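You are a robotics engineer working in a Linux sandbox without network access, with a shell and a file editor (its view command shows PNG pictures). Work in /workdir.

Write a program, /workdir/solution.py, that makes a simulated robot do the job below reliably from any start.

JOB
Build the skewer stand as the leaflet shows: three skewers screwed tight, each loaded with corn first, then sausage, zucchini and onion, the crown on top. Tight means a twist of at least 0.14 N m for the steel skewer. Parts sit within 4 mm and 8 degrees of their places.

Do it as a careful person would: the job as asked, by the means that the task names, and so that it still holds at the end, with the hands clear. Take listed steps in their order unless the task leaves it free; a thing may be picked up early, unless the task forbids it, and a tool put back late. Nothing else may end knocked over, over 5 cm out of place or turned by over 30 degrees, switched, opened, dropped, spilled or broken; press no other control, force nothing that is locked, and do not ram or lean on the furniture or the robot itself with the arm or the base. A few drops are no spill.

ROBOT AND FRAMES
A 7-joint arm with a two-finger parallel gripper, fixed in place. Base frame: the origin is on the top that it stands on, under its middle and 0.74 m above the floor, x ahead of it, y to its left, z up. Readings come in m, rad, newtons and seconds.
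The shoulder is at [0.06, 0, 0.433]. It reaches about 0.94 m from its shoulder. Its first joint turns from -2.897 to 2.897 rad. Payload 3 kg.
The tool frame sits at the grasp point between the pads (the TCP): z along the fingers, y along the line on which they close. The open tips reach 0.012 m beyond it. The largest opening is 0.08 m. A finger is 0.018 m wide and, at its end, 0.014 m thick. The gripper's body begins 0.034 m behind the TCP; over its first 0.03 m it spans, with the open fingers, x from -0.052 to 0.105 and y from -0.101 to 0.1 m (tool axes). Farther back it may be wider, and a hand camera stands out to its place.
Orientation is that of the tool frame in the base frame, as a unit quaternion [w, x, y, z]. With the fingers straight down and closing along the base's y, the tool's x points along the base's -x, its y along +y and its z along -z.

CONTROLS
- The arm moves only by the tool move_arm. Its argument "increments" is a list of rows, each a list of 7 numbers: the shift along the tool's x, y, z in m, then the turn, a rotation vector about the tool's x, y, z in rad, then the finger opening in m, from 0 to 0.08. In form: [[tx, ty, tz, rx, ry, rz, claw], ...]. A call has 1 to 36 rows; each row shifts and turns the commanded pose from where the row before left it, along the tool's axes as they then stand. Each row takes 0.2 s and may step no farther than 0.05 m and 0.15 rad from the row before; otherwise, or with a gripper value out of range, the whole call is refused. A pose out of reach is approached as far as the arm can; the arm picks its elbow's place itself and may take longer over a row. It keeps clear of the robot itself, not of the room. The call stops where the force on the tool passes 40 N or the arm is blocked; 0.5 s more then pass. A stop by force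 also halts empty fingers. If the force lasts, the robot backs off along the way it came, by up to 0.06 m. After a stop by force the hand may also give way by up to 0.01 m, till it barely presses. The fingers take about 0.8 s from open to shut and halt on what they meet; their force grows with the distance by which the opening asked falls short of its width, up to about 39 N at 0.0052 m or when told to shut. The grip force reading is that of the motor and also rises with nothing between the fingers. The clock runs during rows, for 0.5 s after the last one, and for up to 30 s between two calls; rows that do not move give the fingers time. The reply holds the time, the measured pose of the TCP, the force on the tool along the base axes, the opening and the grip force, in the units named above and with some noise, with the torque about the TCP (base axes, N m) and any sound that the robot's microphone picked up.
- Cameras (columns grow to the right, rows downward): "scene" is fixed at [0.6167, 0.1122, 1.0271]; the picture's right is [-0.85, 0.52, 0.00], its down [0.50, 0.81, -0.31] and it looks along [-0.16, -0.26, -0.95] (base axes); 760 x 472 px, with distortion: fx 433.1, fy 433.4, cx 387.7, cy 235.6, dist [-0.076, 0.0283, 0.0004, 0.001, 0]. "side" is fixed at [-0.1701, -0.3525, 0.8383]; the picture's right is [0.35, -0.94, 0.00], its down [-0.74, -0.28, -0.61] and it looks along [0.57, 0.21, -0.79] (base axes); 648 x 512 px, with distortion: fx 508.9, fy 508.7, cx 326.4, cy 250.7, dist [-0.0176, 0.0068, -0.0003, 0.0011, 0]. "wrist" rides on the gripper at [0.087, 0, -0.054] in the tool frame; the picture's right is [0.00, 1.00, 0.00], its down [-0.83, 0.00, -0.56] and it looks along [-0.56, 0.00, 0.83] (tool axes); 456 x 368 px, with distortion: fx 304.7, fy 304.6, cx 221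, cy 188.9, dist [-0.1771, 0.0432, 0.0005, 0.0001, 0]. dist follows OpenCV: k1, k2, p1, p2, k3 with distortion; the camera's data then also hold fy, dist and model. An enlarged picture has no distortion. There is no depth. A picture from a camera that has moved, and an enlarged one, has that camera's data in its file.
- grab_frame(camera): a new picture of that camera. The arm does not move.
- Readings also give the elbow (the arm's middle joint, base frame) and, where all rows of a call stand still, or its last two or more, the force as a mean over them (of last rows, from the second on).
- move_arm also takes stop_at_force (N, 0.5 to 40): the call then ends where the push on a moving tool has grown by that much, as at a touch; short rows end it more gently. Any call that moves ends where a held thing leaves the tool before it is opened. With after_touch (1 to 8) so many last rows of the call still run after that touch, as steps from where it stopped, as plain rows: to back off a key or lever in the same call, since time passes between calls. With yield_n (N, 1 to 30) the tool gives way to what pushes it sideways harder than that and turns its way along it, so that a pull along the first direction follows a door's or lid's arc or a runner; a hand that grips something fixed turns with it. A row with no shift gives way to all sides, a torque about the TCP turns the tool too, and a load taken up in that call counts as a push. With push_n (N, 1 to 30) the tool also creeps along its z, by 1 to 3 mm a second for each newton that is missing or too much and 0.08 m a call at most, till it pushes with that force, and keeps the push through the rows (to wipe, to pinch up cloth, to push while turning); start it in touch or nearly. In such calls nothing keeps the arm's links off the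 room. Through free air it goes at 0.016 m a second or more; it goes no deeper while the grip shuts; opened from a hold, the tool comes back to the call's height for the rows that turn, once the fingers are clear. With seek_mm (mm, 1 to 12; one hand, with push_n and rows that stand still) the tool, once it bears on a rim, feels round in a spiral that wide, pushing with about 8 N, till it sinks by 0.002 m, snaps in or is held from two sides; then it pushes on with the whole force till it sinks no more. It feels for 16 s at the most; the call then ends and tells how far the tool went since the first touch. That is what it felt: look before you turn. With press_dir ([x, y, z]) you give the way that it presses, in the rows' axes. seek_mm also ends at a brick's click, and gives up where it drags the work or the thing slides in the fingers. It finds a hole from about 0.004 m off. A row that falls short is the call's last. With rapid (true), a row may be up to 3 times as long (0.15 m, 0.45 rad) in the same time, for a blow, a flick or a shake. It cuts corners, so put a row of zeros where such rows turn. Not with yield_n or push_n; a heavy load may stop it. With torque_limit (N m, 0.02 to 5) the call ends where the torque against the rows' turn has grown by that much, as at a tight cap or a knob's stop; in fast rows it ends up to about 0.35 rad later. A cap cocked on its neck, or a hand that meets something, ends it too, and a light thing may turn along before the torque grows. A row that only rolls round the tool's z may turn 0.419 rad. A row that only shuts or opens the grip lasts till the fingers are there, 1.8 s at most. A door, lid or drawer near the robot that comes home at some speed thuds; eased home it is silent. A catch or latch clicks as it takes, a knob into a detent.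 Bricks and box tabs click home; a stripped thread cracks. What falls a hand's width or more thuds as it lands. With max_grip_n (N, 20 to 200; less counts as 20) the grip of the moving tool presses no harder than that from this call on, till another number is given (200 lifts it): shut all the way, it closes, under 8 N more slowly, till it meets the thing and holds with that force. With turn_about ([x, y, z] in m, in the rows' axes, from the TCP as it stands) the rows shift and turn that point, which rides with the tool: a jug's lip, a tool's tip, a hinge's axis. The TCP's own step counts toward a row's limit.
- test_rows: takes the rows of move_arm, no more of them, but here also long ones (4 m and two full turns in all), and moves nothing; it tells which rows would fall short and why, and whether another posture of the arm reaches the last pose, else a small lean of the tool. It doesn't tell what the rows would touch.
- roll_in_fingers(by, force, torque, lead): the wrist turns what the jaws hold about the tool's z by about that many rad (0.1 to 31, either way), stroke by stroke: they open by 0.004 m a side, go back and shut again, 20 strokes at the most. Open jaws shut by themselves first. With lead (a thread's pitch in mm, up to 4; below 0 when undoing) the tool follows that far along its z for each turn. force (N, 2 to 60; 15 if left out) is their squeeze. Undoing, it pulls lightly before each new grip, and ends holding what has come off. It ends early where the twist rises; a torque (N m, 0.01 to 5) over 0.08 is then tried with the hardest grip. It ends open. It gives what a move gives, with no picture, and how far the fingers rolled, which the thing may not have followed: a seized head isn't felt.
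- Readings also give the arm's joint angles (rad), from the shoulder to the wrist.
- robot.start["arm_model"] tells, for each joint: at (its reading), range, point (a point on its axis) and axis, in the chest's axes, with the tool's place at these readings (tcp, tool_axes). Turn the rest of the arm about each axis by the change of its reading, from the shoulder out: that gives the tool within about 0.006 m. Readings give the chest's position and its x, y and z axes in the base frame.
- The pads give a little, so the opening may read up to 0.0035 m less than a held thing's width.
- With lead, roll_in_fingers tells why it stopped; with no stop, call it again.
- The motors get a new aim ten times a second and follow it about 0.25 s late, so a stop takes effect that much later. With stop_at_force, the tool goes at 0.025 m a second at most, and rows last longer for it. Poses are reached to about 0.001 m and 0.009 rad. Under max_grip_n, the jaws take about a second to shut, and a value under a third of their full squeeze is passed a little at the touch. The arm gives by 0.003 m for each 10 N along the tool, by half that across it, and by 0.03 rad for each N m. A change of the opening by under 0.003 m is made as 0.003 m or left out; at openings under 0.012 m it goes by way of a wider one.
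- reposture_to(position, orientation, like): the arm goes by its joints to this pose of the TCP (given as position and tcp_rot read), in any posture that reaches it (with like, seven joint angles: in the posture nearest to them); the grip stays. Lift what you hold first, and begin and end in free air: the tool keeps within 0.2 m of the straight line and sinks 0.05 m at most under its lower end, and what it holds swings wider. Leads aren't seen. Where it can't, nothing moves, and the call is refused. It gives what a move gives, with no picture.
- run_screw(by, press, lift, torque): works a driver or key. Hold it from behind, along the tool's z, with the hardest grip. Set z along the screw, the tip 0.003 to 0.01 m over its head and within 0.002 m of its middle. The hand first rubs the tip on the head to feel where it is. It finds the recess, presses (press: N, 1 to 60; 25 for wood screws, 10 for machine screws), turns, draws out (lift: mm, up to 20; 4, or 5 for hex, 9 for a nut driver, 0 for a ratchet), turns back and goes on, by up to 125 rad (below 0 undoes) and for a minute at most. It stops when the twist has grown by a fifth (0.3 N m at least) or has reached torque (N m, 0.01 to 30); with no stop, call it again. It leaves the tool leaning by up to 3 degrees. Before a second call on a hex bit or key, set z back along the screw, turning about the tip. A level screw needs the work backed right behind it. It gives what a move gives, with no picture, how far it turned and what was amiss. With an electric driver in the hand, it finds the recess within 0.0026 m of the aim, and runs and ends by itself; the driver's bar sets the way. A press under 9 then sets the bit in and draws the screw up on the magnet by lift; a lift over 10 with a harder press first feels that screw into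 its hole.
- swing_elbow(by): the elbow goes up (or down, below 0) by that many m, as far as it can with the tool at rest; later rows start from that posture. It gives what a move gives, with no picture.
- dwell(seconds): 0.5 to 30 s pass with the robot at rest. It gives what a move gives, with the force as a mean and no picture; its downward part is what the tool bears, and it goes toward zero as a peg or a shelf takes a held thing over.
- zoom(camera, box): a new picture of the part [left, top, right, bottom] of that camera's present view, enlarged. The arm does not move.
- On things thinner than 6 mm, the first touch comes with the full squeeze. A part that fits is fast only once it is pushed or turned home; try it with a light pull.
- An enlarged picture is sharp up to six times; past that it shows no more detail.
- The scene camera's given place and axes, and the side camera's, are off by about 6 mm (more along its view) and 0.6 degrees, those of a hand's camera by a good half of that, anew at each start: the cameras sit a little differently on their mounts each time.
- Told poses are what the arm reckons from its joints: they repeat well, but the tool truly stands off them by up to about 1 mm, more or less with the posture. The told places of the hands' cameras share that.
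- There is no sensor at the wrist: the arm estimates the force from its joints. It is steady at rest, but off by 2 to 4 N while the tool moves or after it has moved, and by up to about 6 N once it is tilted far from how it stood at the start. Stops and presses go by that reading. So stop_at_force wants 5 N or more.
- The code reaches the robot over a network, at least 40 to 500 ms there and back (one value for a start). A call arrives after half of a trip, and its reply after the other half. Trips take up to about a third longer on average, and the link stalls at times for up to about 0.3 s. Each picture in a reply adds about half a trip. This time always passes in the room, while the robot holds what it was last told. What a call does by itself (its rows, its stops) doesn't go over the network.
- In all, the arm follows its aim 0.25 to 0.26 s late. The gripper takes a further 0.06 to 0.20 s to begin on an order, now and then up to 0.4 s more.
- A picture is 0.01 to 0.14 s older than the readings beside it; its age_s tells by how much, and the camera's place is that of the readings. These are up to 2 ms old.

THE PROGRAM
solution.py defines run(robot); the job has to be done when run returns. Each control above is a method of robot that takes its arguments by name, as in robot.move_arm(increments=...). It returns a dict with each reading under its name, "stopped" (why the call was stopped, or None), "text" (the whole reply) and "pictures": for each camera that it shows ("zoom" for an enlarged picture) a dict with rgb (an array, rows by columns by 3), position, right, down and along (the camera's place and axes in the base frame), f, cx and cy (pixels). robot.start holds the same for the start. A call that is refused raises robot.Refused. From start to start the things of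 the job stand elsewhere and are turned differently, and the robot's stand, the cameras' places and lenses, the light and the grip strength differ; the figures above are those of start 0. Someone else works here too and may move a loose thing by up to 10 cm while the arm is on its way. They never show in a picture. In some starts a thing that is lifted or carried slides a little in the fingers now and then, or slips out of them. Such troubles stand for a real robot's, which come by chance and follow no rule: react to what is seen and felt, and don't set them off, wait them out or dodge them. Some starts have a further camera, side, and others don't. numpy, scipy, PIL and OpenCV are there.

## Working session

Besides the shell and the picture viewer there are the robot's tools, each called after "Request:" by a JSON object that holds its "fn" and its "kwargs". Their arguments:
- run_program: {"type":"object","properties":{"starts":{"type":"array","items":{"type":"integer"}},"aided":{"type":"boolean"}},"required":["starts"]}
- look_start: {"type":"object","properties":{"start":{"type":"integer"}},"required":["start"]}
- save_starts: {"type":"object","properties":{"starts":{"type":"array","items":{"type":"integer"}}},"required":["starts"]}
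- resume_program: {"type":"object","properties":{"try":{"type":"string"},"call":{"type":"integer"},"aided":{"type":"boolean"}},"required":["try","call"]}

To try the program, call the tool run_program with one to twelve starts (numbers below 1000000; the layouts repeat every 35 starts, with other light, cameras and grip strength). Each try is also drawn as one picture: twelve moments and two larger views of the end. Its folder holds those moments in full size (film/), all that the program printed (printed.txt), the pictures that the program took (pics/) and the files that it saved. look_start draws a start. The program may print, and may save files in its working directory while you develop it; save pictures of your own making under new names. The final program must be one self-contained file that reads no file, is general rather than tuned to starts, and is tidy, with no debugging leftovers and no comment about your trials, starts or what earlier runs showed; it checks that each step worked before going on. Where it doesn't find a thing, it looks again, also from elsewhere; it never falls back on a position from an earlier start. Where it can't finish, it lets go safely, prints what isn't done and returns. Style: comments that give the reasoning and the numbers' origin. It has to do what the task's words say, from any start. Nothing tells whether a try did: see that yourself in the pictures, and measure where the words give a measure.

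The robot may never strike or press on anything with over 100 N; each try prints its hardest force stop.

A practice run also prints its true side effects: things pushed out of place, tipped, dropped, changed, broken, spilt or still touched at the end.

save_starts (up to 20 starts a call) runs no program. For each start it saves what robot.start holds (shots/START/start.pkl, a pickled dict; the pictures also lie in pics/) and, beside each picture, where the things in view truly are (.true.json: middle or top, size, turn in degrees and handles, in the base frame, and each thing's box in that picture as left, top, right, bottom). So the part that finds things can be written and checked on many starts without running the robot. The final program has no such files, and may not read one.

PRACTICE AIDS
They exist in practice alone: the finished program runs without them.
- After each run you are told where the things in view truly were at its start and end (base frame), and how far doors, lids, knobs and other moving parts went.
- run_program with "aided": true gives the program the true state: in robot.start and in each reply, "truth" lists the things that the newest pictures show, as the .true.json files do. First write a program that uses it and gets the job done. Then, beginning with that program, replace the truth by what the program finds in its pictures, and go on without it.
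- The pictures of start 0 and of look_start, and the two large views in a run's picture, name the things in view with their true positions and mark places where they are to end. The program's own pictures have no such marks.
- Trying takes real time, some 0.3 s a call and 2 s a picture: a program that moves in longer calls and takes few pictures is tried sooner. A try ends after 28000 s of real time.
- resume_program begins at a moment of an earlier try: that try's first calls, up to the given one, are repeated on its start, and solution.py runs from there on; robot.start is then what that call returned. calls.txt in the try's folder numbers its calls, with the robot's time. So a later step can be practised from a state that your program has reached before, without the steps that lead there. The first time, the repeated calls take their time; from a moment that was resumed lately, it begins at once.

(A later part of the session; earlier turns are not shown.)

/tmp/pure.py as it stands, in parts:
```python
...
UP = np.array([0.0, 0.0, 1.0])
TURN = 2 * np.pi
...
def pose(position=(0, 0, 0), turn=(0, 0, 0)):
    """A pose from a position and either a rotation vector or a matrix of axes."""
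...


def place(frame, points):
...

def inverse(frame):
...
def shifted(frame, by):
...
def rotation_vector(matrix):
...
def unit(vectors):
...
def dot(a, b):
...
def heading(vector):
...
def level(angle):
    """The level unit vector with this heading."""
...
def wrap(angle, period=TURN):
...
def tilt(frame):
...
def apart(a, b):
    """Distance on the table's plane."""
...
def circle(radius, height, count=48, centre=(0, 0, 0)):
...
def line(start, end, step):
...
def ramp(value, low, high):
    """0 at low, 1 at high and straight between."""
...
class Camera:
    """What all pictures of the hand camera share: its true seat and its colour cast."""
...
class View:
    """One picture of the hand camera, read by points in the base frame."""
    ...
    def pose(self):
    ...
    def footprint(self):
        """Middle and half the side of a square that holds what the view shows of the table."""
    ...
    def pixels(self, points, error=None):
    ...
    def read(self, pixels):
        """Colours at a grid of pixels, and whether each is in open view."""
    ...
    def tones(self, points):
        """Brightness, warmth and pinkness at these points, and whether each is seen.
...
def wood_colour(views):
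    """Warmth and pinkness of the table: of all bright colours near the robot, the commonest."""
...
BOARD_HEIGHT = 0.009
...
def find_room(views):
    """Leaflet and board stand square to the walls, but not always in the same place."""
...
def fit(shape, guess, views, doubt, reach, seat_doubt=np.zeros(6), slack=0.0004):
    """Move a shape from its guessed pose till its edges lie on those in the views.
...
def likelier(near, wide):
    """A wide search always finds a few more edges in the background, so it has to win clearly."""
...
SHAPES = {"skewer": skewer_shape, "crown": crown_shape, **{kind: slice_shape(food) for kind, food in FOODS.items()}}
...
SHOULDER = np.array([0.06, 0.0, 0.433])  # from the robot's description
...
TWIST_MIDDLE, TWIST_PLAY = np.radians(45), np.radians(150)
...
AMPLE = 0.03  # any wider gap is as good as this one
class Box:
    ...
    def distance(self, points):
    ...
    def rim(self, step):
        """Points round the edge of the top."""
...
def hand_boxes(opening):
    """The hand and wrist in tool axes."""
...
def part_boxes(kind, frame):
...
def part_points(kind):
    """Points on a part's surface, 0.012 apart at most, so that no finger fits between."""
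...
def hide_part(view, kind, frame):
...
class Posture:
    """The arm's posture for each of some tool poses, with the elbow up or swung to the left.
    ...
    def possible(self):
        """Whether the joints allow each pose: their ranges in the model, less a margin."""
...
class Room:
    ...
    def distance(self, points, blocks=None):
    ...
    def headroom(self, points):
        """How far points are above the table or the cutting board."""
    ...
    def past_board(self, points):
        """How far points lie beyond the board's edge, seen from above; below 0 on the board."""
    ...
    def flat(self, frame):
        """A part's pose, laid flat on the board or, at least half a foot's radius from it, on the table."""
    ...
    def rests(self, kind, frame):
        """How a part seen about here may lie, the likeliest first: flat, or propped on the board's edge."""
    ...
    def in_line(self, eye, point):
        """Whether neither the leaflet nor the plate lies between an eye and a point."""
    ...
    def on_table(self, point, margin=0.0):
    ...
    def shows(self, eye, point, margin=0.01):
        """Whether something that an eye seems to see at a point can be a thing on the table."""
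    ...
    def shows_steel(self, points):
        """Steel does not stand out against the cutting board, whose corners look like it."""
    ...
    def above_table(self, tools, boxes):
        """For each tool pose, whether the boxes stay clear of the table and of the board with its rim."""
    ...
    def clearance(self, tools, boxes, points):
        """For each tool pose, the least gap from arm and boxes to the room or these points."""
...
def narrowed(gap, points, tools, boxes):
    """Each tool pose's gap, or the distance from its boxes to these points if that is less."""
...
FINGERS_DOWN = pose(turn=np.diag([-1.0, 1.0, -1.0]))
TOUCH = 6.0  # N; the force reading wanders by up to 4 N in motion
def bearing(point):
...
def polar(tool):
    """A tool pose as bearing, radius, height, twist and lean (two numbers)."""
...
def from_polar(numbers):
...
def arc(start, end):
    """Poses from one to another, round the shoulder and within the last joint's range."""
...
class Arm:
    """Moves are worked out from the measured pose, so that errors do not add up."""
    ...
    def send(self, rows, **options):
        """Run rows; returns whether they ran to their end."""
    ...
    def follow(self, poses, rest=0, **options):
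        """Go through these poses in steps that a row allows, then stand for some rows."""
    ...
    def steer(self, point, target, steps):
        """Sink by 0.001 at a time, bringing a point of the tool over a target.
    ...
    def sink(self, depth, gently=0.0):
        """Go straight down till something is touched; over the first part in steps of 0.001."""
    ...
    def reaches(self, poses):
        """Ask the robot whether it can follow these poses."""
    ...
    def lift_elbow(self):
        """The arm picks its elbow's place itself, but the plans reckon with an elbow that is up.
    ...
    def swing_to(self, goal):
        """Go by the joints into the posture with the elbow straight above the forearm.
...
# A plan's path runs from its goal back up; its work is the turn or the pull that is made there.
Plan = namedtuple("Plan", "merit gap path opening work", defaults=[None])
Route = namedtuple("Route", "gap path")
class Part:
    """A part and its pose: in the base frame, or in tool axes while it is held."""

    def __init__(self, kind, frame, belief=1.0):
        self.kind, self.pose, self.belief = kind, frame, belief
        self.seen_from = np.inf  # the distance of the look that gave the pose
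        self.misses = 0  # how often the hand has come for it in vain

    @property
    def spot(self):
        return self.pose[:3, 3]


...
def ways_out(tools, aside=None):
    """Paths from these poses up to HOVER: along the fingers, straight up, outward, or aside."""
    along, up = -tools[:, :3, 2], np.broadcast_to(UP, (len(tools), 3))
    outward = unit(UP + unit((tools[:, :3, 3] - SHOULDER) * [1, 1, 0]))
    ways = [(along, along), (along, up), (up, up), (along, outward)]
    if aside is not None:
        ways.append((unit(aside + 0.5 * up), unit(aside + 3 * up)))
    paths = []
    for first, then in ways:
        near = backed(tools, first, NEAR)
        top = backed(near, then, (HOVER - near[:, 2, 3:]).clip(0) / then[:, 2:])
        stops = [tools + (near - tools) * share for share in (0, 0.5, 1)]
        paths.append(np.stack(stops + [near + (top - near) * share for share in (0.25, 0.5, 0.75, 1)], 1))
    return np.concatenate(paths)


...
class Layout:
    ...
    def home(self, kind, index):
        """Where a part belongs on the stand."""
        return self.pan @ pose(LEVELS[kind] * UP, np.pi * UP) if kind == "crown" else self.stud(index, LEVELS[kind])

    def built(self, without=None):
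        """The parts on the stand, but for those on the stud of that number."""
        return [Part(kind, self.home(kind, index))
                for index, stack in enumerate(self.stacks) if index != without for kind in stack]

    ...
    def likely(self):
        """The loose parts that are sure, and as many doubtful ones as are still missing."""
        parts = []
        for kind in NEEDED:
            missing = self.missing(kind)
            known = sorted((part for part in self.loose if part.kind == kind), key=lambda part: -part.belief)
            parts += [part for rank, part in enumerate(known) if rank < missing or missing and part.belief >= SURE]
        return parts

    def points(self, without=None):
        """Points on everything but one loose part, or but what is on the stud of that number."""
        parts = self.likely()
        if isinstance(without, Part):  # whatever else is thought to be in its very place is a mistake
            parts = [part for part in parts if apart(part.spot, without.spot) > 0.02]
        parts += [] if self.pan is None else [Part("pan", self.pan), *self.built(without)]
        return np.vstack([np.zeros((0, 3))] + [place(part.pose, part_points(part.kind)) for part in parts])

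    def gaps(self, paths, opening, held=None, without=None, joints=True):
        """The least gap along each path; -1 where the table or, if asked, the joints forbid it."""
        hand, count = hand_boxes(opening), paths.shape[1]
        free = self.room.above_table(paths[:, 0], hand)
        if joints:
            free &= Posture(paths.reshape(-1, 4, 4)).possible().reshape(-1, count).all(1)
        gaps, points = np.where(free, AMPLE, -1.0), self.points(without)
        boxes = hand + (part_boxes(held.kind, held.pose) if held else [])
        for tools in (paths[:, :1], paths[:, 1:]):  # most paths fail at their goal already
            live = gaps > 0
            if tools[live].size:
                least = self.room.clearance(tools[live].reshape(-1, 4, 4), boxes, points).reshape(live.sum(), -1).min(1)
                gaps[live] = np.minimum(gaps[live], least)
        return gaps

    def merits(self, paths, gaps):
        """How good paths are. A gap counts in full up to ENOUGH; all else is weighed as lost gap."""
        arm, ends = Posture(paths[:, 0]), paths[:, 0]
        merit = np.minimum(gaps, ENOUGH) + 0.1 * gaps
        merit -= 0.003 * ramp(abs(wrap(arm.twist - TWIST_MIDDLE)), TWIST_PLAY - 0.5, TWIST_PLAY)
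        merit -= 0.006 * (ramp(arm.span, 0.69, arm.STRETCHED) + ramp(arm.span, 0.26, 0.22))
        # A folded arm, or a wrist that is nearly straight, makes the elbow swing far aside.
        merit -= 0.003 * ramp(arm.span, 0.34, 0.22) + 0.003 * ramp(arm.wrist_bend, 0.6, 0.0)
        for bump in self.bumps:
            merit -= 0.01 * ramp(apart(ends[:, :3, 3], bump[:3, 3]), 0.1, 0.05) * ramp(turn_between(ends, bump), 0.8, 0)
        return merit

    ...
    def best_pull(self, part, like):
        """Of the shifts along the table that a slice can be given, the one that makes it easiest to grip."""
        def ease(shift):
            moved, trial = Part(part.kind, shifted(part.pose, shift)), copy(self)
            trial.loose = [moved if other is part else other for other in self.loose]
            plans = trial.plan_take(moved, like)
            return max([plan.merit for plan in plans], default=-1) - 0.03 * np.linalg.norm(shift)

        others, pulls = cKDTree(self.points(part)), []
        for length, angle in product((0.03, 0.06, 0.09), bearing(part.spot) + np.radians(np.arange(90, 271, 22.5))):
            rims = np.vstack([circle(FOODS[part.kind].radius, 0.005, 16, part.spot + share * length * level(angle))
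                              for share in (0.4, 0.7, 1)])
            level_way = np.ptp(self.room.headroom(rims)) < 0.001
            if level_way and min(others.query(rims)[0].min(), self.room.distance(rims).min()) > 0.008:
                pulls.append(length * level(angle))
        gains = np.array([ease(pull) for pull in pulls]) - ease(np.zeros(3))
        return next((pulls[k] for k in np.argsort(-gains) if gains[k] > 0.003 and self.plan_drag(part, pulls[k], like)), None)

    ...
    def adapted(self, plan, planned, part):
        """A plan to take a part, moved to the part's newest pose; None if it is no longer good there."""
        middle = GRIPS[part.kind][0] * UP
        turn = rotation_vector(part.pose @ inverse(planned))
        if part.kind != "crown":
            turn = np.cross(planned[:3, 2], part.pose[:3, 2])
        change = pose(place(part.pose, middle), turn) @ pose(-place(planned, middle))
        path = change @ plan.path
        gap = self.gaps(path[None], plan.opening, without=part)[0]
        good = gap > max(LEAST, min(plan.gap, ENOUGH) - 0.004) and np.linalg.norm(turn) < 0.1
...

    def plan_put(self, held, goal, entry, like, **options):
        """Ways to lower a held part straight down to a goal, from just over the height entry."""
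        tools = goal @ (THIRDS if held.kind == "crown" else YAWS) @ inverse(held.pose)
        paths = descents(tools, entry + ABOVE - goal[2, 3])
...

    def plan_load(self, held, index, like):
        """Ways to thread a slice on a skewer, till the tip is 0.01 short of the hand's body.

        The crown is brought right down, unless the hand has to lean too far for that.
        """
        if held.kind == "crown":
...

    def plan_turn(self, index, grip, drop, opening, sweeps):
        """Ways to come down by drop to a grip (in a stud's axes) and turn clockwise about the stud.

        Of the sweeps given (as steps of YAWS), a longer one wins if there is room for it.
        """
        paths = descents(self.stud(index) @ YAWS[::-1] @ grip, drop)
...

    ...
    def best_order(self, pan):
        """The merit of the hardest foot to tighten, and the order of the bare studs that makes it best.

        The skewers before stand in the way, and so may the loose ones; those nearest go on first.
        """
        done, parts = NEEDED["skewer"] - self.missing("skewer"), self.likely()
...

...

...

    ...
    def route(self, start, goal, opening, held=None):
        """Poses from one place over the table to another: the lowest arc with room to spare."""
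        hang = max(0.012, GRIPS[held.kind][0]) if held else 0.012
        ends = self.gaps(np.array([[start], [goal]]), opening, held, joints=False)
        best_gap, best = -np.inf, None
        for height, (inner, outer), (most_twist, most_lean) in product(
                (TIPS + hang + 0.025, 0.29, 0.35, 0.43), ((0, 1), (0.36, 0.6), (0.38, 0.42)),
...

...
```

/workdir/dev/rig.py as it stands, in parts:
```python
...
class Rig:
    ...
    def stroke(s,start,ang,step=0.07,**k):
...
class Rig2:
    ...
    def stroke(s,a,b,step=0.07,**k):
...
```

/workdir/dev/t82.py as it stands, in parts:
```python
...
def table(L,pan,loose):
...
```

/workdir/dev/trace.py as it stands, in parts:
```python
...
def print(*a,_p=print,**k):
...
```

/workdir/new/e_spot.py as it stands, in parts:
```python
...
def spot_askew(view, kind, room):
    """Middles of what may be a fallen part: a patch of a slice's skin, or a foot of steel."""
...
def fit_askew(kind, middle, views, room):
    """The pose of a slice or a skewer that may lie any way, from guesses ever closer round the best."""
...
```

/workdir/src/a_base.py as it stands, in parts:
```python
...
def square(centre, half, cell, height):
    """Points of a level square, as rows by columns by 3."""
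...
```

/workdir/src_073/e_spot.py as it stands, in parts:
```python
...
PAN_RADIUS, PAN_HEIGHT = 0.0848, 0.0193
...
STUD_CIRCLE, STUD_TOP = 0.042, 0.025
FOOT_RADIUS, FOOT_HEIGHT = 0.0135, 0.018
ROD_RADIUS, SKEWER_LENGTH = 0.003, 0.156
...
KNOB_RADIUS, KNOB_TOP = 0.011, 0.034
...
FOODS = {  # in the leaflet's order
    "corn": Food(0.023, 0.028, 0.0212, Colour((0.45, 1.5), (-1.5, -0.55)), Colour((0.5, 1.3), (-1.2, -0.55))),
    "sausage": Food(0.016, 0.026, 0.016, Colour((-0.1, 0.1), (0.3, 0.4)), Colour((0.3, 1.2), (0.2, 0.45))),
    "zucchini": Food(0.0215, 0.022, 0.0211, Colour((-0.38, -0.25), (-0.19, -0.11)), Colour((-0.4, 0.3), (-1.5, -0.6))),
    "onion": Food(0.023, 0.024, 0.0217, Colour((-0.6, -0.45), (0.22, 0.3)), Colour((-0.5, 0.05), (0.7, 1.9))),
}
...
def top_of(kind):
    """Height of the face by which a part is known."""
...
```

```bash
cd /workdir; cat > new/h_plan.py <<'E'


# ------------------------------------------------------------------------------------------- planning

NEEDED = {"skewer": 3, **{kind: 3 for kind in FOODS}, "crown": 1}
SEATED, THREAD_START = 0.014, 0.017  # underside of a skewer that is screwed home, or only set on
TIPS = SEATED + SKEWER_LENGTH
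LEVELS = dict(zip(NEEDED, np.cumsum([SEATED, FOOT_HEIGHT, *(food.height for food in FOODS.values())])))
HOVER = 0.21  # with the TCP this high, the fingers pass 0.028 over the tips
NEAR = 0.045  # the last look is taken this far before a grip, with the part just clear of the fingers
ABOVE = 0.008  # a held part is lined up this far over what it goes on
RELEASE = 0.012  # the fingers open this much wider than a part to let it go
ENOUGH, LEAST = 0.012, 0.002  # a gap that covers all errors of a plan, and the least that is tried
REGRIP = 0.008  # what it costs, weighed as lost gap, to set a part down and take it anew
SURE = 0.6  # belief in a part: one close look at a real one gives about this, a false one far less

# Height of the TCP over a part's underside, and the width held there. Round a slice the fingertips
# stay 0.004 over the table; a skewer's tip stays 0.014 short of the hand's body.
Grip = namedtuple("Grip", "height width")
GRIPS = {"skewer": Grip(0.136, 2 * ROD_RADIUS), "crown": Grip(0.025, 2 * KNOB_RADIUS),
         **{kind: Grip(0.016, 2 * food.radius) for kind, food in FOODS.items()}}

# A plan's path runs from its goal back up. Its work is the turn, pull or pose that goes with it.
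Plan = namedtuple("Plan", "merit gap path opening work", defaults=[None])
Route = namedtuple("Route", "gap path")


def headings(count):
    """So many even turns about the vertical."""
    return np.array([pose(turn=k * TURN / count * UP) for k in range(count)])


YAWS, THIRDS = headings(48), headings(3)


class Part:
    """A part and its pose: in the base frame, or in tool axes while it is held."""

    def __init__(self, kind, frame, belief=1.0):
        self.kind, self.pose, self.belief = kind, frame, belief
        self.seen_from = np.inf  # the distance of the look that gave the pose
        self.misses = 0  # how often the hand has come for it in vain

    @property
    def spot(self):
        return self.pose[:3, 3]


def grip_at(height, pitch):
    """The hand on a part's axis, in that part's axes; with a pitch above 0 it leans away from its camera."""
    return pose(height * UP) @ FINGERS_DOWN @ pose(turn=(0, pitch, 0))


def backed(tools, directions, distance):
    result = np.array(tools)
    result[..., :3, 3] += directions * distance
    return result


def ways_out(tools, aside=None):
    """Paths from these poses up to HOVER: along the fingers, straight up, outward, or aside.

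    The third pose of each path is NEAR from the first.
    """
    along, up = -tools[:, :3, 2], np.broadcast_to(UP, (len(tools), 3))
    outward = unit(UP + unit((tools[:, :3, 3] - SHOULDER) * [1, 1, 0]))
    ways = [(along, along), (along, up), (up, up), (along, outward)]
    if aside is not None:
        ways.append((unit(aside + 0.5 * up), unit(aside + 3 * up)))
    paths = []
    for first, then in ways:
        near = backed(tools, first, NEAR)
        top = backed(near, then, (HOVER - near[:, 2, 3:]).clip(0) / then[:, 2:])
        stops = [tools + (near - tools) * share for share in (0, 0.5, 1)]
        paths.append(np.stack(stops + [near + (top - near) * share for share in (0.25, 0.5, 0.75, 1)], 1))
    return np.concatenate(paths)


def descents(tools, drop):
    """Upright paths of this length, from these poses up."""
    return np.stack([backed(tools, UP, rise) for rise in np.linspace(0, drop, 2 + int(drop / 0.03))], 1)


def turn_between(tools, other):
    return Rotation.from_matrix(tools[:, :3, :3] @ other[:3, :3].T).magnitude()


def best_first(plans):
    return sorted((plan for plan in plans if plan.gap > LEAST), key=lambda plan: -plan.merit)


def best_merit(plans):
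    return max((plan.merit for plan in plans), default=-1)


class Layout:
    """What is known to be where, and how much room that leaves the arm."""

    def __init__(self, room, pan=None, loose=()):
        self.room, self.pan, self.loose = room, pan, list(loose)
        self.order = (0, 1, 2)  # the studs in the order of work, in thirds of a turn from the far one
        self.stacks = [[], [], []]  # the kinds on each stud, bottom first; the crown counts to the last
        self.bumps = []  # tool poses at which the arm met something that no plan foresaw

    def stud(self, index, height=0.0):
        return self.pan @ pose(STUD_CIRCLE * level(np.pi + self.order[index] * TURN / 3) + height * UP)

    def home(self, kind, index):
        """Where a part belongs on the stand."""
        if kind == "crown":
            return self.pan @ pose(LEVELS[kind] * UP, np.pi * UP)
        return self.stud(index, LEVELS[kind])

    def built(self, without=None):
        """The parts on the stand, but for those on the stud of that number."""
        return [Part(kind, self.home(kind, index))
                for index, stack in enumerate(self.stacks) if index != without for kind in stack]

    def missing(self, kind):
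        return NEEDED[kind] - sum(stack.count(kind) for stack in self.stacks)

    def likely(self):
        """The loose parts that are sure, and as many doubtful ones as are still missing."""
        parts = []
        for kind in filter(self.missing, NEEDED):
            known = sorted((part for part in self.loose if part.kind == kind), key=lambda part: -part.belief)
            parts += [part for rank, part in enumerate(known)
                      if rank < self.missing(kind) or part.belief >= SURE]
        return parts

    def points(self, without=None):
        """Points on everything but one loose part, or but what is on the stud of that number."""
        parts = self.likely()
        if isinstance(without, Part):  # whatever else is thought to be in its very place is a mistake
            parts = [part for part in parts if apart(part.spot, without.spot) > 0.02]
        if self.pan is not None:
            parts += [Part("pan", self.pan), *self.built(without)]
        return np.vstack([np.zeros((0, 3)), *(place(part.pose, part_points(part.kind)) for part in parts)])

    def gaps(self, paths, opening, held=None, without=None, joints=True):
        """The least gap along each path; -1 where the table or, if asked, the joints forbid it."""
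        hand = hand_boxes(opening)
        free = self.room.above_table(paths[:, 0], hand)
        if joints:
            free &= Posture(paths.reshape(-1, 4, 4)).possible().reshape(paths.shape[:2]).all(1)
        gaps, points = np.where(free, AMPLE, -1.0), self.points(without)
        boxes = hand + (part_boxes(held.kind, held.pose) if held else [])
        for tools in (paths[:, :1], paths[:, 1:]):  # most paths fail at their goal already
            live = gaps > 0
            if tools[live].size:
                least = self.room.clearance(tools[live].reshape(-1, 4, 4), boxes, points)
                gaps[live] = np.minimum(gaps[live], least.reshape(live.sum(), -1).min(1))
        return gaps

    def merits(self, paths, gaps):
        """How good paths are. A gap counts in full up to ENOUGH; all else is weighed as lost gap."""
        goals, arm = paths[:, 0], Posture(paths[:, 0])
        merit = np.minimum(gaps, ENOUGH) + 0.1 * gaps
        # Near the ends of the joints' ranges, a small correction may be out of reach.
        merit -= 0.003 * ramp(abs(wrap(arm.twist - TWIST_MIDDLE)), TWIST_PLAY - 0.5, TWIST_PLAY)
        merit -= 0.006 * (ramp(arm.span, 0.69, arm.STRETCHED) + ramp(arm.span, 0.26, 0.22))
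        # A folded arm, or a wrist that is nearly straight, makes the elbow swing far aside.
        merit -= 0.003 * ramp(arm.span, 0.34, 0.22) + 0.003 * ramp(arm.wrist_bend, 0.6, 0.0)
        for bump in self.bumps:
            near = ramp(apart(goals[:, :3, 3], bump[:3, 3]), 0.1, 0.05)
            merit -= 0.01 * near * ramp(turn_between(goals, bump), 0.8, 0)
        return merit

    def ranked(self, paths, opening, cost, like, without=None):
        """The best plans for these paths. Between equals, little turning from the pose like wins."""
        gaps = self.gaps(paths, opening, without=without)
        merit = self.merits(paths, gaps) - cost - 0.0003 * turn_between(paths[:, 0], like)
        return [Plan(merit[k], gaps[k], paths[k], opening) for k in np.argsort(-merit)[:6]]

    def route(self, start, goal, opening, held=None):
        """Poses from one place over the table to another: the lowest arc with room to spare.

        Where need be, the hand goes by way of radii at which the arm is neither folded nor stretched,
        or upright and well within the last joint's range.
        """
        def gaps(poses, joints):
            return self.gaps(np.array(poses)[:, None], opening, held, joints=joints)

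        hang = GRIPS[held.kind].height if held else 0.012
        ends, best = gaps([start, goal], joints=False), Route(-np.inf, None)
        for height, (inner, outer), (twist, lean) in product(
                (TIPS + hang + 0.025, 0.29, 0.35, 0.43), ((0, 1), (0.36, 0.6), (0.38, 0.42)),
                ((np.pi, np.pi), (TWIST_PLAY - 0.2, 0))):
            low = Polar(-np.pi, inner, height, TWIST_MIDDLE - twist, -lean, -lean)
            high = Polar(np.pi, outer, 1, TWIST_MIDDLE + twist, lean, lean)
            first, second = (from_polar(*np.clip(polar(end), low, high)) for end in (start, goal))
            away, onward = arc(start, first), arc(first, second) + arc(second, goal)
            # Wherever the hand is, it must get away: at first it need only get no nearer to anything.
            gap = min(gaps(away, joints=False).min() + max(0, 2 * LEAST - ends[0]),
                      gaps(onward, joints=True).min())
            if gap > best.gap + 0.001:
                best = Route(gap, away + onward)
            if gap >= max(min(0.025, *(ends - 0.001)), 2 * LEAST):
                break
        return best

    def vantage(self, point, used):
        """A pose from which the camera sees a place: near, squarely, steeply, and away from the eyes used."""
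        tools = np.array([
            from_polar(bearing(point) + aside, radius, height, twist, lean_y=lean)
            for aside, radius, height, twist, lean in product(
                (-0.3, 0, 0.3), (0.33, 0.42, 0.51, 0.6), (0.24, 0.31), TURN / 4 * np.arange(-1, 3),
                (0, 0.3, 0.55))])
        eyes, axes = tools[:, :3] @ (*EYE, 1), tools[:, :3, :3] @ EYE_AXIS
        sight = unit(point - eyes)
        cost = np.linalg.norm(point - eyes, axis=1)
        cost += 0.8 * (1 - dot(sight, axes)[:, 0]) + 0.6 * (1 + sight[:, 2])
        cost += sum(0.2 * ramp(np.linalg.norm(eyes - eye, axis=1), 0.15, 0.0) for eye in used)
        free = self.gaps(tools[:, None], WIDE_OPEN) > 2 * ENOUGH + 0.001
        return next((tools[k] for k in np.argsort(cost) if free[k] and self.room.in_line(eyes[k], point)), None)

    def free_places(self, kind, near):
        """Level places in easy reach, the roomiest and nearest first. Steel shows only on wood."""
        places = np.array([one for one in square(SHOULDER, 0.6, 0.03, 0.0).reshape(-1, 3)
                           if 0.36 < apart(one, SHOULDER) < 0.56 and self.room.on_table(one, 0.1)])
        beyond = self.room.past_board(places)
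        places[beyond < 0, 2] = BOARD_HEIGHT
        space = np.min([cKDTree(self.points()[:, :2]).query(places[:, :2])[0],
                        self.room.distance(places) - 0.06,
                        (abs(beyond) if kind in FOODS else beyond) + 0.01,
                        apart(places, self.pan[:3, 3]) - 2 * PAN_RADIUS], 0)  # the hand's room for the feet
        return places[np.argsort(0.05 * apart(places, near) - np.minimum(space, 0.08))]


class Planner(Layout):
    """The ways to do each piece of work in a layout. Lists of plans come best first."""

    def plan_take(self, part, like, puts=None):
        """Ways to grip a part; puts gives the ways to put on a part that is held so.

        The hand leans only as far as it must: for reach, or to clear a wall or the robot. A slice at
        the very end of the reach is taken a little high and short of its middle.
        """
        height, width = GRIPS[part.kind]
        opening, found = min(width + 0.018, WIDE_OPEN), []
        # On the skewers the fingers must stand between the crown's arms: the camera over one, or opposite.
        turns, yaws = (headings(6)[:2], THIRDS) if part.kind == "crown" else ([pose()], YAWS)
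        offsets = [(0, 0), (0, 0.004), (0.004, 0.004)] if part.kind in FOODS else [(0, 0)]
        for lean in (0, 0.15, 0.3, 0.45, 0.6, 0.75):
            if best_merit(found) > ENOUGH + 0.001 - 0.008 * lean:
                break
            for turn, pitch, (short, high) in product(turns, {lean, -min(lean, 0.45)}, offsets):
                rise = 0 if part.kind == "skewer" else max(high, 0.006 * np.sin(lean))
                grip = turn @ pose((short, 0, 0)) @ grip_at(height + rise, pitch)
                cost = 0.008 * lean + 0.5 * (short + high)
                if puts:
                    cost += np.clip(ENOUGH - best_merit(puts(Part(part.kind, inverse(grip)))), 0, REGRIP)
                found += self.ranked(ways_out(part.pose @ yaws @ grip), opening, cost, like, part)
        return best_first(found)

    def adapted(self, plan, planned, part):
        """A plan to take a part, moved to the part's newest pose; None if it is no longer good there."""
        middle = GRIPS[part.kind].height * UP
        if part.kind == "crown":
            turn = rotation_vector(part.pose @ inverse(planned))
        else:  # it is round, so only its axis counts
            turn = np.cross(planned[:3, 2], part.pose[:3, 2])
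        if np.linalg.norm(turn) > 0.1 or apart(part.spot, planned[:3, 3]) > 0.02:
            return None
        path = pose(place(part.pose, middle), turn) @ pose(-place(planned, middle)) @ plan.path
        gap = self.gaps(path[None], plan.opening, without=part)[0]
        return plan._replace(gap=gap, path=path) if gap > max(LEAST, min(plan.gap, ENOUGH) - 0.004) else None

    def plan_pick_up(self, part, like):
        """Ways to grip a fallen part; their work is its pose in the hand for setting it down.

        Low over the table the hand can lean by 0.45 towards its camera and by 0.7 away. What is left
        of a slice's tilt then, up to 0.75, is less than the 0.88 at which it would fall back on its
        rim. A skewer is held higher up, where the hand can lean all the way, yet as near to its heavy
        foot as may be. Where no such grip has room, any other will do to lay it down in the open first.
        """
        opening, found = GRIPS[part.kind].width + 2 * RELEASE, []
        hand, rod = hand_boxes(opening), line((0, 0, 0), SKEWER_LENGTH * UP, 0.004)
        heights = [top_of(part.kind) / 2] if part.kind in FOODS else (0.05, 0.075, 0.1, 0.13)
        for height, pitch in product(heights, np.linspace(-2.4, 2.4, 33)):
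            grip = grip_at(height, pitch)
            grips = part.pose @ YAWS @ grip
            grips = grips[grips[:, 2, 2] < -0.7]  # the fingers within 45 degrees of straight down
            if not len(grips) or part.kind == "skewer" and narrowed(np.ones(1), rod, grip[None], hand) < 0.006:
                continue
            later = grip_at(0.02, np.clip(pitch, -0.45, 0.7)) if part.kind in FOODS else grip
            stands = abs(pitch) < 1.85 and self.room.above_table(later[None], hand)[0]
            cost = 0.008 * tilt(inverse(later) @ grip) + 0.002 * abs(pitch) + REGRIP * (not stands)
            cost += 0.05 * height * np.sin(tilt(part.pose))  # the lever of its weight
            for rise in (0.002, 0.005, 0.008, 0.011, 0.014):
                paths = ways_out(backed(grips, UP, rise))
                # A rod lies so low that both fingertips must get down to the table, so level jaws win.
                rolled = (abs(paths[:, 0, 2, 1]) - 0.1).clip(0) * (part.kind == "skewer")
                for plan in self.ranked(paths, opening, cost + 0.2 * rise + 0.1 * rolled, like, part):
                    as_it_lies = inverse(plan.path[0]) @ pose(plan.path[0, :3, 3] * [1, 1, 0])
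                    found.append(plan._replace(work=inverse(later) if stands else as_it_lies))
        return best_first(found)

    def best_pull(self, part, like):
        """Of the shifts along the table that a slice can be given, the one that makes it easiest to grip."""
        others = cKDTree(self.points(part))

        def way_is_free(pull):
            rims = np.vstack([circle(FOODS[part.kind].radius, 0.005, 16, part.spot + share * pull)
                              for share in (0.4, 0.7, 1)])
            gap = min(others.query(rims)[0].min(), self.room.distance(rims).min())
            return np.ptp(self.room.headroom(rims)) < 0.001 and gap > 0.008

        def ease(pull):
            moved, after = Part(part.kind, shifted(part.pose, pull)), copy(self)
            after.loose = [moved if other is part else other for other in self.loose]
            return best_merit(after.plan_take(moved, like)) - 0.03 * np.linalg.norm(pull)

        inward = level(bearing(part.spot) + np.radians(np.arange(90, 271, 22.5)))
        pulls = list(filter(way_is_free, (length * way for length in (0.03, 0.06, 0.09) for way in inward)))
        gains = np.array([ease(pull) for pull in pulls]) - ease(np.zeros(3))
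        worthwhile = (pulls[k] for k in np.argsort(-gains) if gains[k] > 0.003)
        return next((pull for pull in worthwhile if self.plan_drag(part, pull, like)), None)

    def plan_drag(self, part, pull, like):
        """Ways to pull a slice out of a nook with the corner of one fingertip in its hole.

        The other finger leads, so the hand's wide body stays 0.04 farther out than for a grip. Rolled
        by 0.1 the corner dips by over 0.001, and the leading finger clears the board. A plan's work is
        the stroke, in the axes of the tool at its start.
        """
        found, yaws, hole = [], headings(144), (top_of(part.kind) - 0.001) * UP
        for side, roll, pitch in product((-1, 1), (0.1, 0.2), (-0.3, -0.2, -0.14, 0.14, 0.2, 0.3)):
            to_tcp = pose((-np.copysign(0.009, pitch), side * WIDE_OPEN / 2, 0.012))
            hand = pose(turn=(0, pitch, 0)) @ to_tcp @ FINGERS_DOWN
            shares = np.linspace(0, 1, 7)
            rolls = -side * np.interp(shares, (0, 1 / 3), (roll, 0.1))
            strokes = np.stack([shifted(part.pose, share * pull) @ yaws @ pose(hole, (rolled, 0, 0)) @ hand
                                for share, rolled in zip(shares, rolls)], 1)
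            strokes = strokes[side * strokes[:, -1, :3, 1] @ unit(pull) > 0.5]
            whole = np.concatenate([strokes, descents(strokes[:, -1], 0.1)], 1)
            gaps = self.gaps(whole.reshape(-1, 1, 4, 4), WIDE_OPEN, without=part).reshape(len(whole), -1).min(1)
            for k in (k for k in np.argsort(-gaps)[:12] if gaps[k] > LEAST):
                cost = 0.008 * (roll + abs(abs(pitch) - 0.2)) + max(ENOUGH - gaps[k], 0)
                plans = self.ranked(ways_out(strokes[k, :1], unit(pull)), WIDE_OPEN, cost, like, part)
                found += [plan._replace(work=inverse(strokes[k, 0]) @ strokes[k]) for plan in plans]
        return best_first(found)

    def plan_put(self, held, goal, entry, like, without=None):
        """Ways to lower a held part straight down to a goal, from just over the height entry."""
        tools = goal @ (THIRDS if held.kind == "crown" else YAWS) @ inverse(held.pose)
        paths = descents(tools, entry + ABOVE - goal[2, 3])
        # With the camera over the stand, the stacks would hide the pan's outline.
        inward = unit((self.pan - goal)[:3, 3] * [1, 1, 0]) * (held.kind != "crown")
        cost = 0.002 * (tools[:, :3, 0] @ inward).clip(0)
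        return best_first(self.ranked(paths, GRIPS[held.kind].width + RELEASE, cost, like, without))

    def plan_load(self, held, index, like):
        """Ways to thread a slice on a skewer, till the tip is 0.01 short of the hand's body.

        The crown is brought right down, unless the hand has to lean too far for that.
        """
        if held.kind == "crown":
            home = self.home("crown", index)
            return (self.plan_put(held, home, TIPS, like)
                    or self.plan_put(held, shifted(home, 0.015 * UP), TIPS, like))
        depth = 0.024 + inverse(held.pose)[2, 3]
        return self.plan_put(held, self.stud(index, TIPS - depth), TIPS, like, index)

    def plan_turn(self, index, grip, drop, opening, sweeps):
        """Ways to come down by drop to a grip (in a stud's axes) and turn clockwise about the stud.

        There is one for each of the sweeps (in steps of YAWS); a longer one wins if it has room.
        """
        paths = descents(self.stud(index) @ YAWS[::-1] @ grip, drop)
        gaps = self.gaps(paths, opening, without=index)
        merits, found = self.merits(paths, gaps), []
        for sweep in sweeps:
            gap, merit = (np.min([np.roll(values, -k) for k in range(sweep + 1)], 0)
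                          for values in (gaps, merits))
            first, angle = merit.argmax(), sweep * TURN / len(YAWS)
            found.append(Plan(merit[first] + 0.003 * np.log(angle), gap[first], paths[first], opening, angle))
        return found

    def plan_strokes(self, index, held=None):
        """Ways to spin a skewer down by its rod, 60 to 270 degrees a stroke: one that is held, or set on."""
        if not held:
            height = GRIPS["skewer"].height
            grips = [grip_at(height, pitch) for pitch in (0, 0.3, 0.45, 0.6)]
            drop = HOVER - height - THREAD_START
        elif tilt(held.pose) > np.pi - 0.65:
            grips, drop = [inverse(held.pose)], STUD_TOP + ABOVE - THREAD_START
        else:
            return []  # the fingers would hide its foot from the camera
        return best_first(plan for grip in grips for plan in self.plan_turn(
            index, pose(THREAD_START * UP) @ grip, drop, 0.02, range(8, 37, 4)))

    def plan_tighten(self, index):
        """Ways to grip a skewer's foot with the fingertips and turn it by 45 degrees.

        The hand leans by 37 degrees, so that the rod passes 0.007 in front of its body, and rolls by
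        7 degrees, so that it passes 0.003 beside the camera's stalk. The deeper the pads reach down
        the foot, the better they hold; the tips stay 0.004 over the pan's floor. Rolled to the first
        side they hold a little better, and half the sweep is a last resort.
        """
        found = []
        for (side, side_cost), (sweep, sweep_cost) in product(((1, 0), (-1, 0.003)), ((6, 0), (3, ENOUGH))):
            rod = unit(np.array([0.75, 0.15 * side, -1]))  # in tool axes
            turn, _ = Rotation.align_vectors([UP, (1, 0, 0)], [rod, (1, 0, 0)], weights=[np.inf, 1])
            grip = pose((-0.004, 0, 0.031), turn.as_matrix())
            plan, = self.plan_turn(index, grip, HOVER - STUD_TOP, 0.04, [sweep])
            found.append(plan._replace(merit=plan.merit - side_cost - sweep_cost))
        return best_first(found)

    def best_order(self, pan):
        """The merit of the hardest foot to tighten, and the order of the bare studs that makes it best.

        The skewers before stand in the way, and so may the loose ones; those nearest go on first.
        """
        done, parts = NEEDED["skewer"] - self.missing("skewer"), self.likely()
        skewers = sorted((part for part in parts if part.kind == "skewer"),
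                         key=lambda part: apart(part.spot, pan[:3, 3]))

        def merit(order, index):
            then = Planner(self.room, pan, [part for part in parts if part not in skewers[:index + 1 - done]])
            then.order, then.stacks = order, [["skewer"]] * index
            return best_merit(then.plan_tighten(index))

        merits = {order: min(merit(order, index) for index in range(done, 3))
                  for order in permutations(range(3)) if order[:done] == self.order[:done]}
        best = max(merits, key=merits.get)
        return merits[best], best

    def plan_draw(self, like):
        """Ways to draw the pan 0.03 away from the leaflet by a bare stud, if that helps with the feet."""
        now, _ = self.best_order(self.pan)
        if now > ENOUGH - 0.004:
            return []
        others = Layout(self.room, None, self.loose)
        grips = np.concatenate([self.stud(index, STUD_TOP) @ YAWS @ FINGERS_DOWN for index in range(3)])
        paths = descents(grips, HOVER - STUD_TOP)
        for pull in 0.03 * level(heading(self.room.corner[:3, 0]) + np.radians([0, 45, -45])):
            pan = shifted(self.pan, pull)
            body = place(pan, part_points("pan"))
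            gap = min(cKDTree(others.points()).query(body)[0].min(), self.room.past_board(body).min())
            if gap > 0.005 and self.best_order(pan)[0] > now + 0.003:
                free = others.gaps(backed(paths, pull, 1), 0.02) > ENOUGH
                plans = others.ranked(paths[free], 0.02, 0, like) if free.any() else []
                return best_first(plan._replace(work=pull) for plan in plans)
        return []
E
cat > new/i_scout.py <<'E'


# ------------------------------------------------------------------------------------- finding things

# How far the hand camera may sit from its told place, by the robot's description; most along its view.
SEAT_DOUBT = np.array([0.003, 0.003, 0.007, 0.006, 0.006, 0.006])


class Setback(Exception):
    """A step went wrong in a way that another try may mend."""


class Scout:
    """Finds the room, the pan and the parts, and keeps track of them."""

    def __init__(self, robot):
        self.robot, self.arm, self.camera = robot, Arm(robot), Camera(robot.start)
        self.layout, self.held, self.surveyed = None, None, False
        self.way_out = []  # poses from the present work up to where the hand may travel
        self.mirages = []  # places where the fingers found nothing of a part that seemed to lie there

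    def look(self):
        picture = self.robot.grab_frame(camera="wrist")["pictures"]["wrist"]
        return View(picture, self.camera, self.arm.reading["opening"])

    def move(self, poses, **options):
        if not self.arm.follow(list(poses), **options):
            if self.layout:
                self.layout.bumps.append(self.arm.tool)
            raise Setback(self.arm.reading["stopped"])

    def route_to(self, goal):
        return self.layout.route(self.arm.tool, goal, self.arm.reading["opening"], self.held)

    def travel(self, goal):
        route = self.route_to(goal)
        if route.gap < LEAST:
            raise Setback("there is no clear way")
        self.move(route.path, rest=2)
        self.arm.lift_elbow()

    def withdraw(self):
        """Go up by the way that was planned, from its nearest pose on."""
        way, self.way_out = list(self.way_out), []
        if way:
            nearest = np.argmin([np.linalg.norm(tool[:3, 3] - self.arm.tool[:3, 3]) for tool in way])
            self.move(way[min(nearest + 1, len(way) - 1):])

    def aloft(self, radius, height):
        """An easy, upright pose at the hand's present bearing."""
        now = polar(self.arm.tool)
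        return from_polar(now.bearing, radius, height, np.clip(now.twist, -0.5, 1.0))

    def unwind(self):
        """Turn a wound upper arm back, high up and with the hand empty.

        Where the robot finds no way to, it does farther out, where that arm stands upright.
        """
        for goal in (self.aloft(0.4, 0.36), self.aloft(0.53, 0.36)):
            wound = self.arm.winding > 1.0 and not self.held
            if wound and self.layout.gaps(goal[None, None], WIDE_OPEN)[0] > ENOUGH:
                self.travel(goal)
                with suppress(self.robot.Refused):
                    self.arm.swing_to(goal)

    def survey(self):
        """Look all round from high up, where nothing stands, then closer where needed."""
        self.camera = Camera(self.robot.start)
        start = polar(self.arm.tool)
        self.move(arc(self.arm.tool, from_polar(start.bearing, 0.36, 0.42, start.twist)))
        views = []
        for angle in np.linspace(1, -1, 7) * np.copysign(TURN / 4, start.bearing):
            self.arm.swing_to(from_polar(angle, 0.35, 0.48, 0, lean_y=0.33))
            views.append(self.look())
        self.camera.wood = wood_colour(views)
        self.layout = Planner(find_room(views))
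        self.find_pan(views)
        around = self.circle_pan(HOVER)
        self.fit_pan(around, SEAT_DOUBT)
        views += around
        self.layout.room = find_room(views)  # better, now that the camera's seat is known
        for view in views:
            self.notice(view)
        list(self.search(NEEDED))
        # With all tall parts known, the hand can go low. Views from two heights fix the seat's depth.
        self.fit_pan(around + self.circle_pan(0.1), SEAT_DOUBT)
        self.camera.doubt, self.surveyed = 0.002, True

    def looks_at(self, points):
        """A view of each of these places that can be seen, and each from somewhere else."""
        eyes = []
        for point in points:
            tool = self.layout.vantage(point, eyes)
            self.unwind()
            if tool is not None and self.layout.route(self.arm.tool, tool, WIDE_OPEN, self.held).gap > LEAST:
                self.travel(tool)
                view = self.look()
                eyes.append(view.eye)
                yield view

    def looks_round(self, first=()):
        """Views of some places and then of the whole table, twice over. Each covers about 0.4 by 0.5."""
        room = self.layout.room
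        grid = place(room.corner, list(product((0.15, 0.4, 0.65), (0.15, 0.45, 0.72), [0.0])))
        start = first[0] if first else room.corner[:3, 3]
        return self.looks_at([*first, *sorted(grid[room.distance(grid) > 0], key=partial(apart, start))] * 2)

    def find_pan(self, views):
        """Find the pan roughly: in these views, or else by looking round."""
        for batch in chain([views], ([view] for view in self.looks_round())):
            found = [one for view in batch for one in spot(view, "pan", *view.footprint(), least=0.4)
                     if self.layout.room.shows(view.eye, one.pose[:3, 3], 0.05)]
            if found:
                self.layout.pan = max(found, key=lambda one: one.score).pose
                return
        raise Setback("the pan is nowhere to be seen")

    def circle_pan(self, height, count=4, bare=True):
        """Views of the pan from up to four sides; bare ones leave out what stands on it."""
        middle, now = self.layout.pan[:3, 3], polar(self.arm.tool).twist
        radius = max(apart(middle, SHOULDER), 0.33)  # the arm cannot hold the hand upright any nearer
        twists = sorted((-1.0, 0.3, 1.6, 2.9), key=lambda twist: abs(twist - now))[:count]
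        views = []
        for twist in sorted(twists, reverse=bool(now > np.mean(twists))):
            path = descents(from_polar(bearing(middle), radius, height, twist)[None], max(HOVER - height, 0))
            if self.layout.gaps(path, WIDE_OPEN, self.held)[0] > ENOUGH:
                self.travel(path[0, -1])
                self.way_out = path[0]
                self.move(path[0, :1], rest=2)
                views.append(self.hide_known(self.look()) if bare else self.look())
                self.withdraw()
        return views

    def fit_pan(self, views, seat_doubt=FIXED):
        """Measure the pan in several views. The camera's true seat is the one with which they agree."""
        if not views:
            raise Setback("the hand cannot get over the pan")
        pan = self.layout.pan
        for shift, reach, share in ((0.004, 0.015, 1), (0.0013, 0.003, 0.6)):
            doubt = (shift, shift, 0, 0, 0, 10 * shift)  # the handle's end lies 0.1 from the middle
            pan, support, _ = fit(pan_shape, pan, views, doubt, reach, share * seat_doubt)
        if support < 0.65:
            raise Setback("the pan is not where it was")
        self.layout.pan = pan

    def follow_pan(self, moved=False):
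        """The pan is loose: measure it anew after work on it, and search for it if it has gone."""
        height = HOVER + (GRIPS[self.held.kind].height if self.held else 0)
        if not moved:
            views = self.circle_pan(height, 2)
            with suppress(Setback):
                self.fit_pan(views)
                return
        self.find_pan([self.look()])
        self.fit_pan(self.circle_pan(height))

    def locate_pan(self, view):
        """Measure the pan anew in a view taken from where the hand is about to work."""
        self.hide_known(view)
        found = likelier(*(fit(pan_shape, self.layout.pan, [view], (shift, shift, 0, 0, 0, turn), 3 * shift)
                           for shift, turn in ((0.001, 0.005), (0.003, 0.03))))
        if found.count < 40:  # less than a quarter of its outline is in sight
            return
        if found.support < 0.6:
            raise Setback("the pan is not where it was")
        self.layout.pan = found.pose

    def watch_pan(self, view):
        """The hand must not go down beside a stand that someone has moved."""
        middle = self.layout.pan[:3, 3]
        found = spot(view, "pan", middle, 0.22, least=0.5)
        if found and apart(found[0].pose[:3, 3], middle) > 0.015:
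            raise Setback("the pan is not where it was")

    def hide_known(self, view, also=()):
        """Leave what stands on the pan, what the hand holds and some other parts out of a view."""
        held = [Part(self.held.kind, view.tool @ self.held.pose)] if self.held else []
        for part in [*self.layout.built(), *held, *also]:
            hide_part(view, part.kind, part.pose)
        return view

    def plain_sight(self, view, part):
        """Whether a view must show a part, if that is where it is thought to be."""
        top = place(part.pose, top_of(part.kind) * UP)
        steep = unit(view.eye - top) @ part.pose[:3, 2] > 0.75
        return steep and view.tones(circle(0.028, 0, 12, top)).seen.all() and self.layout.room.in_line(view.eye, top)

    def plausible(self, view, kind, top):
        """Whether a loose part can be where a view shows the like of its top."""
        room = self.layout.room
        ring = any(apart(top, crown.spot) < STUD_CIRCLE + 0.008 for crown in self.sure_of("crown"))
        if kind == "skewer" and (ring or not room.shows_steel(top)):  # the crown's rings look like a foot
            return False
        return room.shows(view.eye, top) and apart(top, self.layout.pan[:3, 3]) > PAN_RADIUS

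    def notice(self, view):
        """Bring the list of loose parts up to date with a view; a near one counts more than a far one."""
        self.hide_known(view)
        found = [(kind, one) for kind in NEEDED for one in spot(view, kind, *view.footprint())]
        confirmed = []
        # The corn's pale core looks like a zucchini, so corn wins where both are seen in one place.
        for kind, one in sorted(found, key=lambda entry: (entry[0] != "corn", -entry[1].score)):
            top = place(one.pose, top_of(kind) * UP)
            if self.plausible(view, kind, top) and all(apart(top, other.spot) >= 0.02 for other in confirmed):
                there = [part for part in self.layout.loose if apart(part.spot, top) < 0.02]
                corn = [part for part in there if (part.kind, kind) == ("corn", "zucchini")]
                confirmed += corn or [self.credit(kind, one, np.linalg.norm(view.eye - top), there)]
        for part in self.layout.loose:
            if part not in confirmed and self.plain_sight(view, part):
                part.belief -= SURE * ramp(np.linalg.norm(view.eye - part.spot), 0.7, 0.35)
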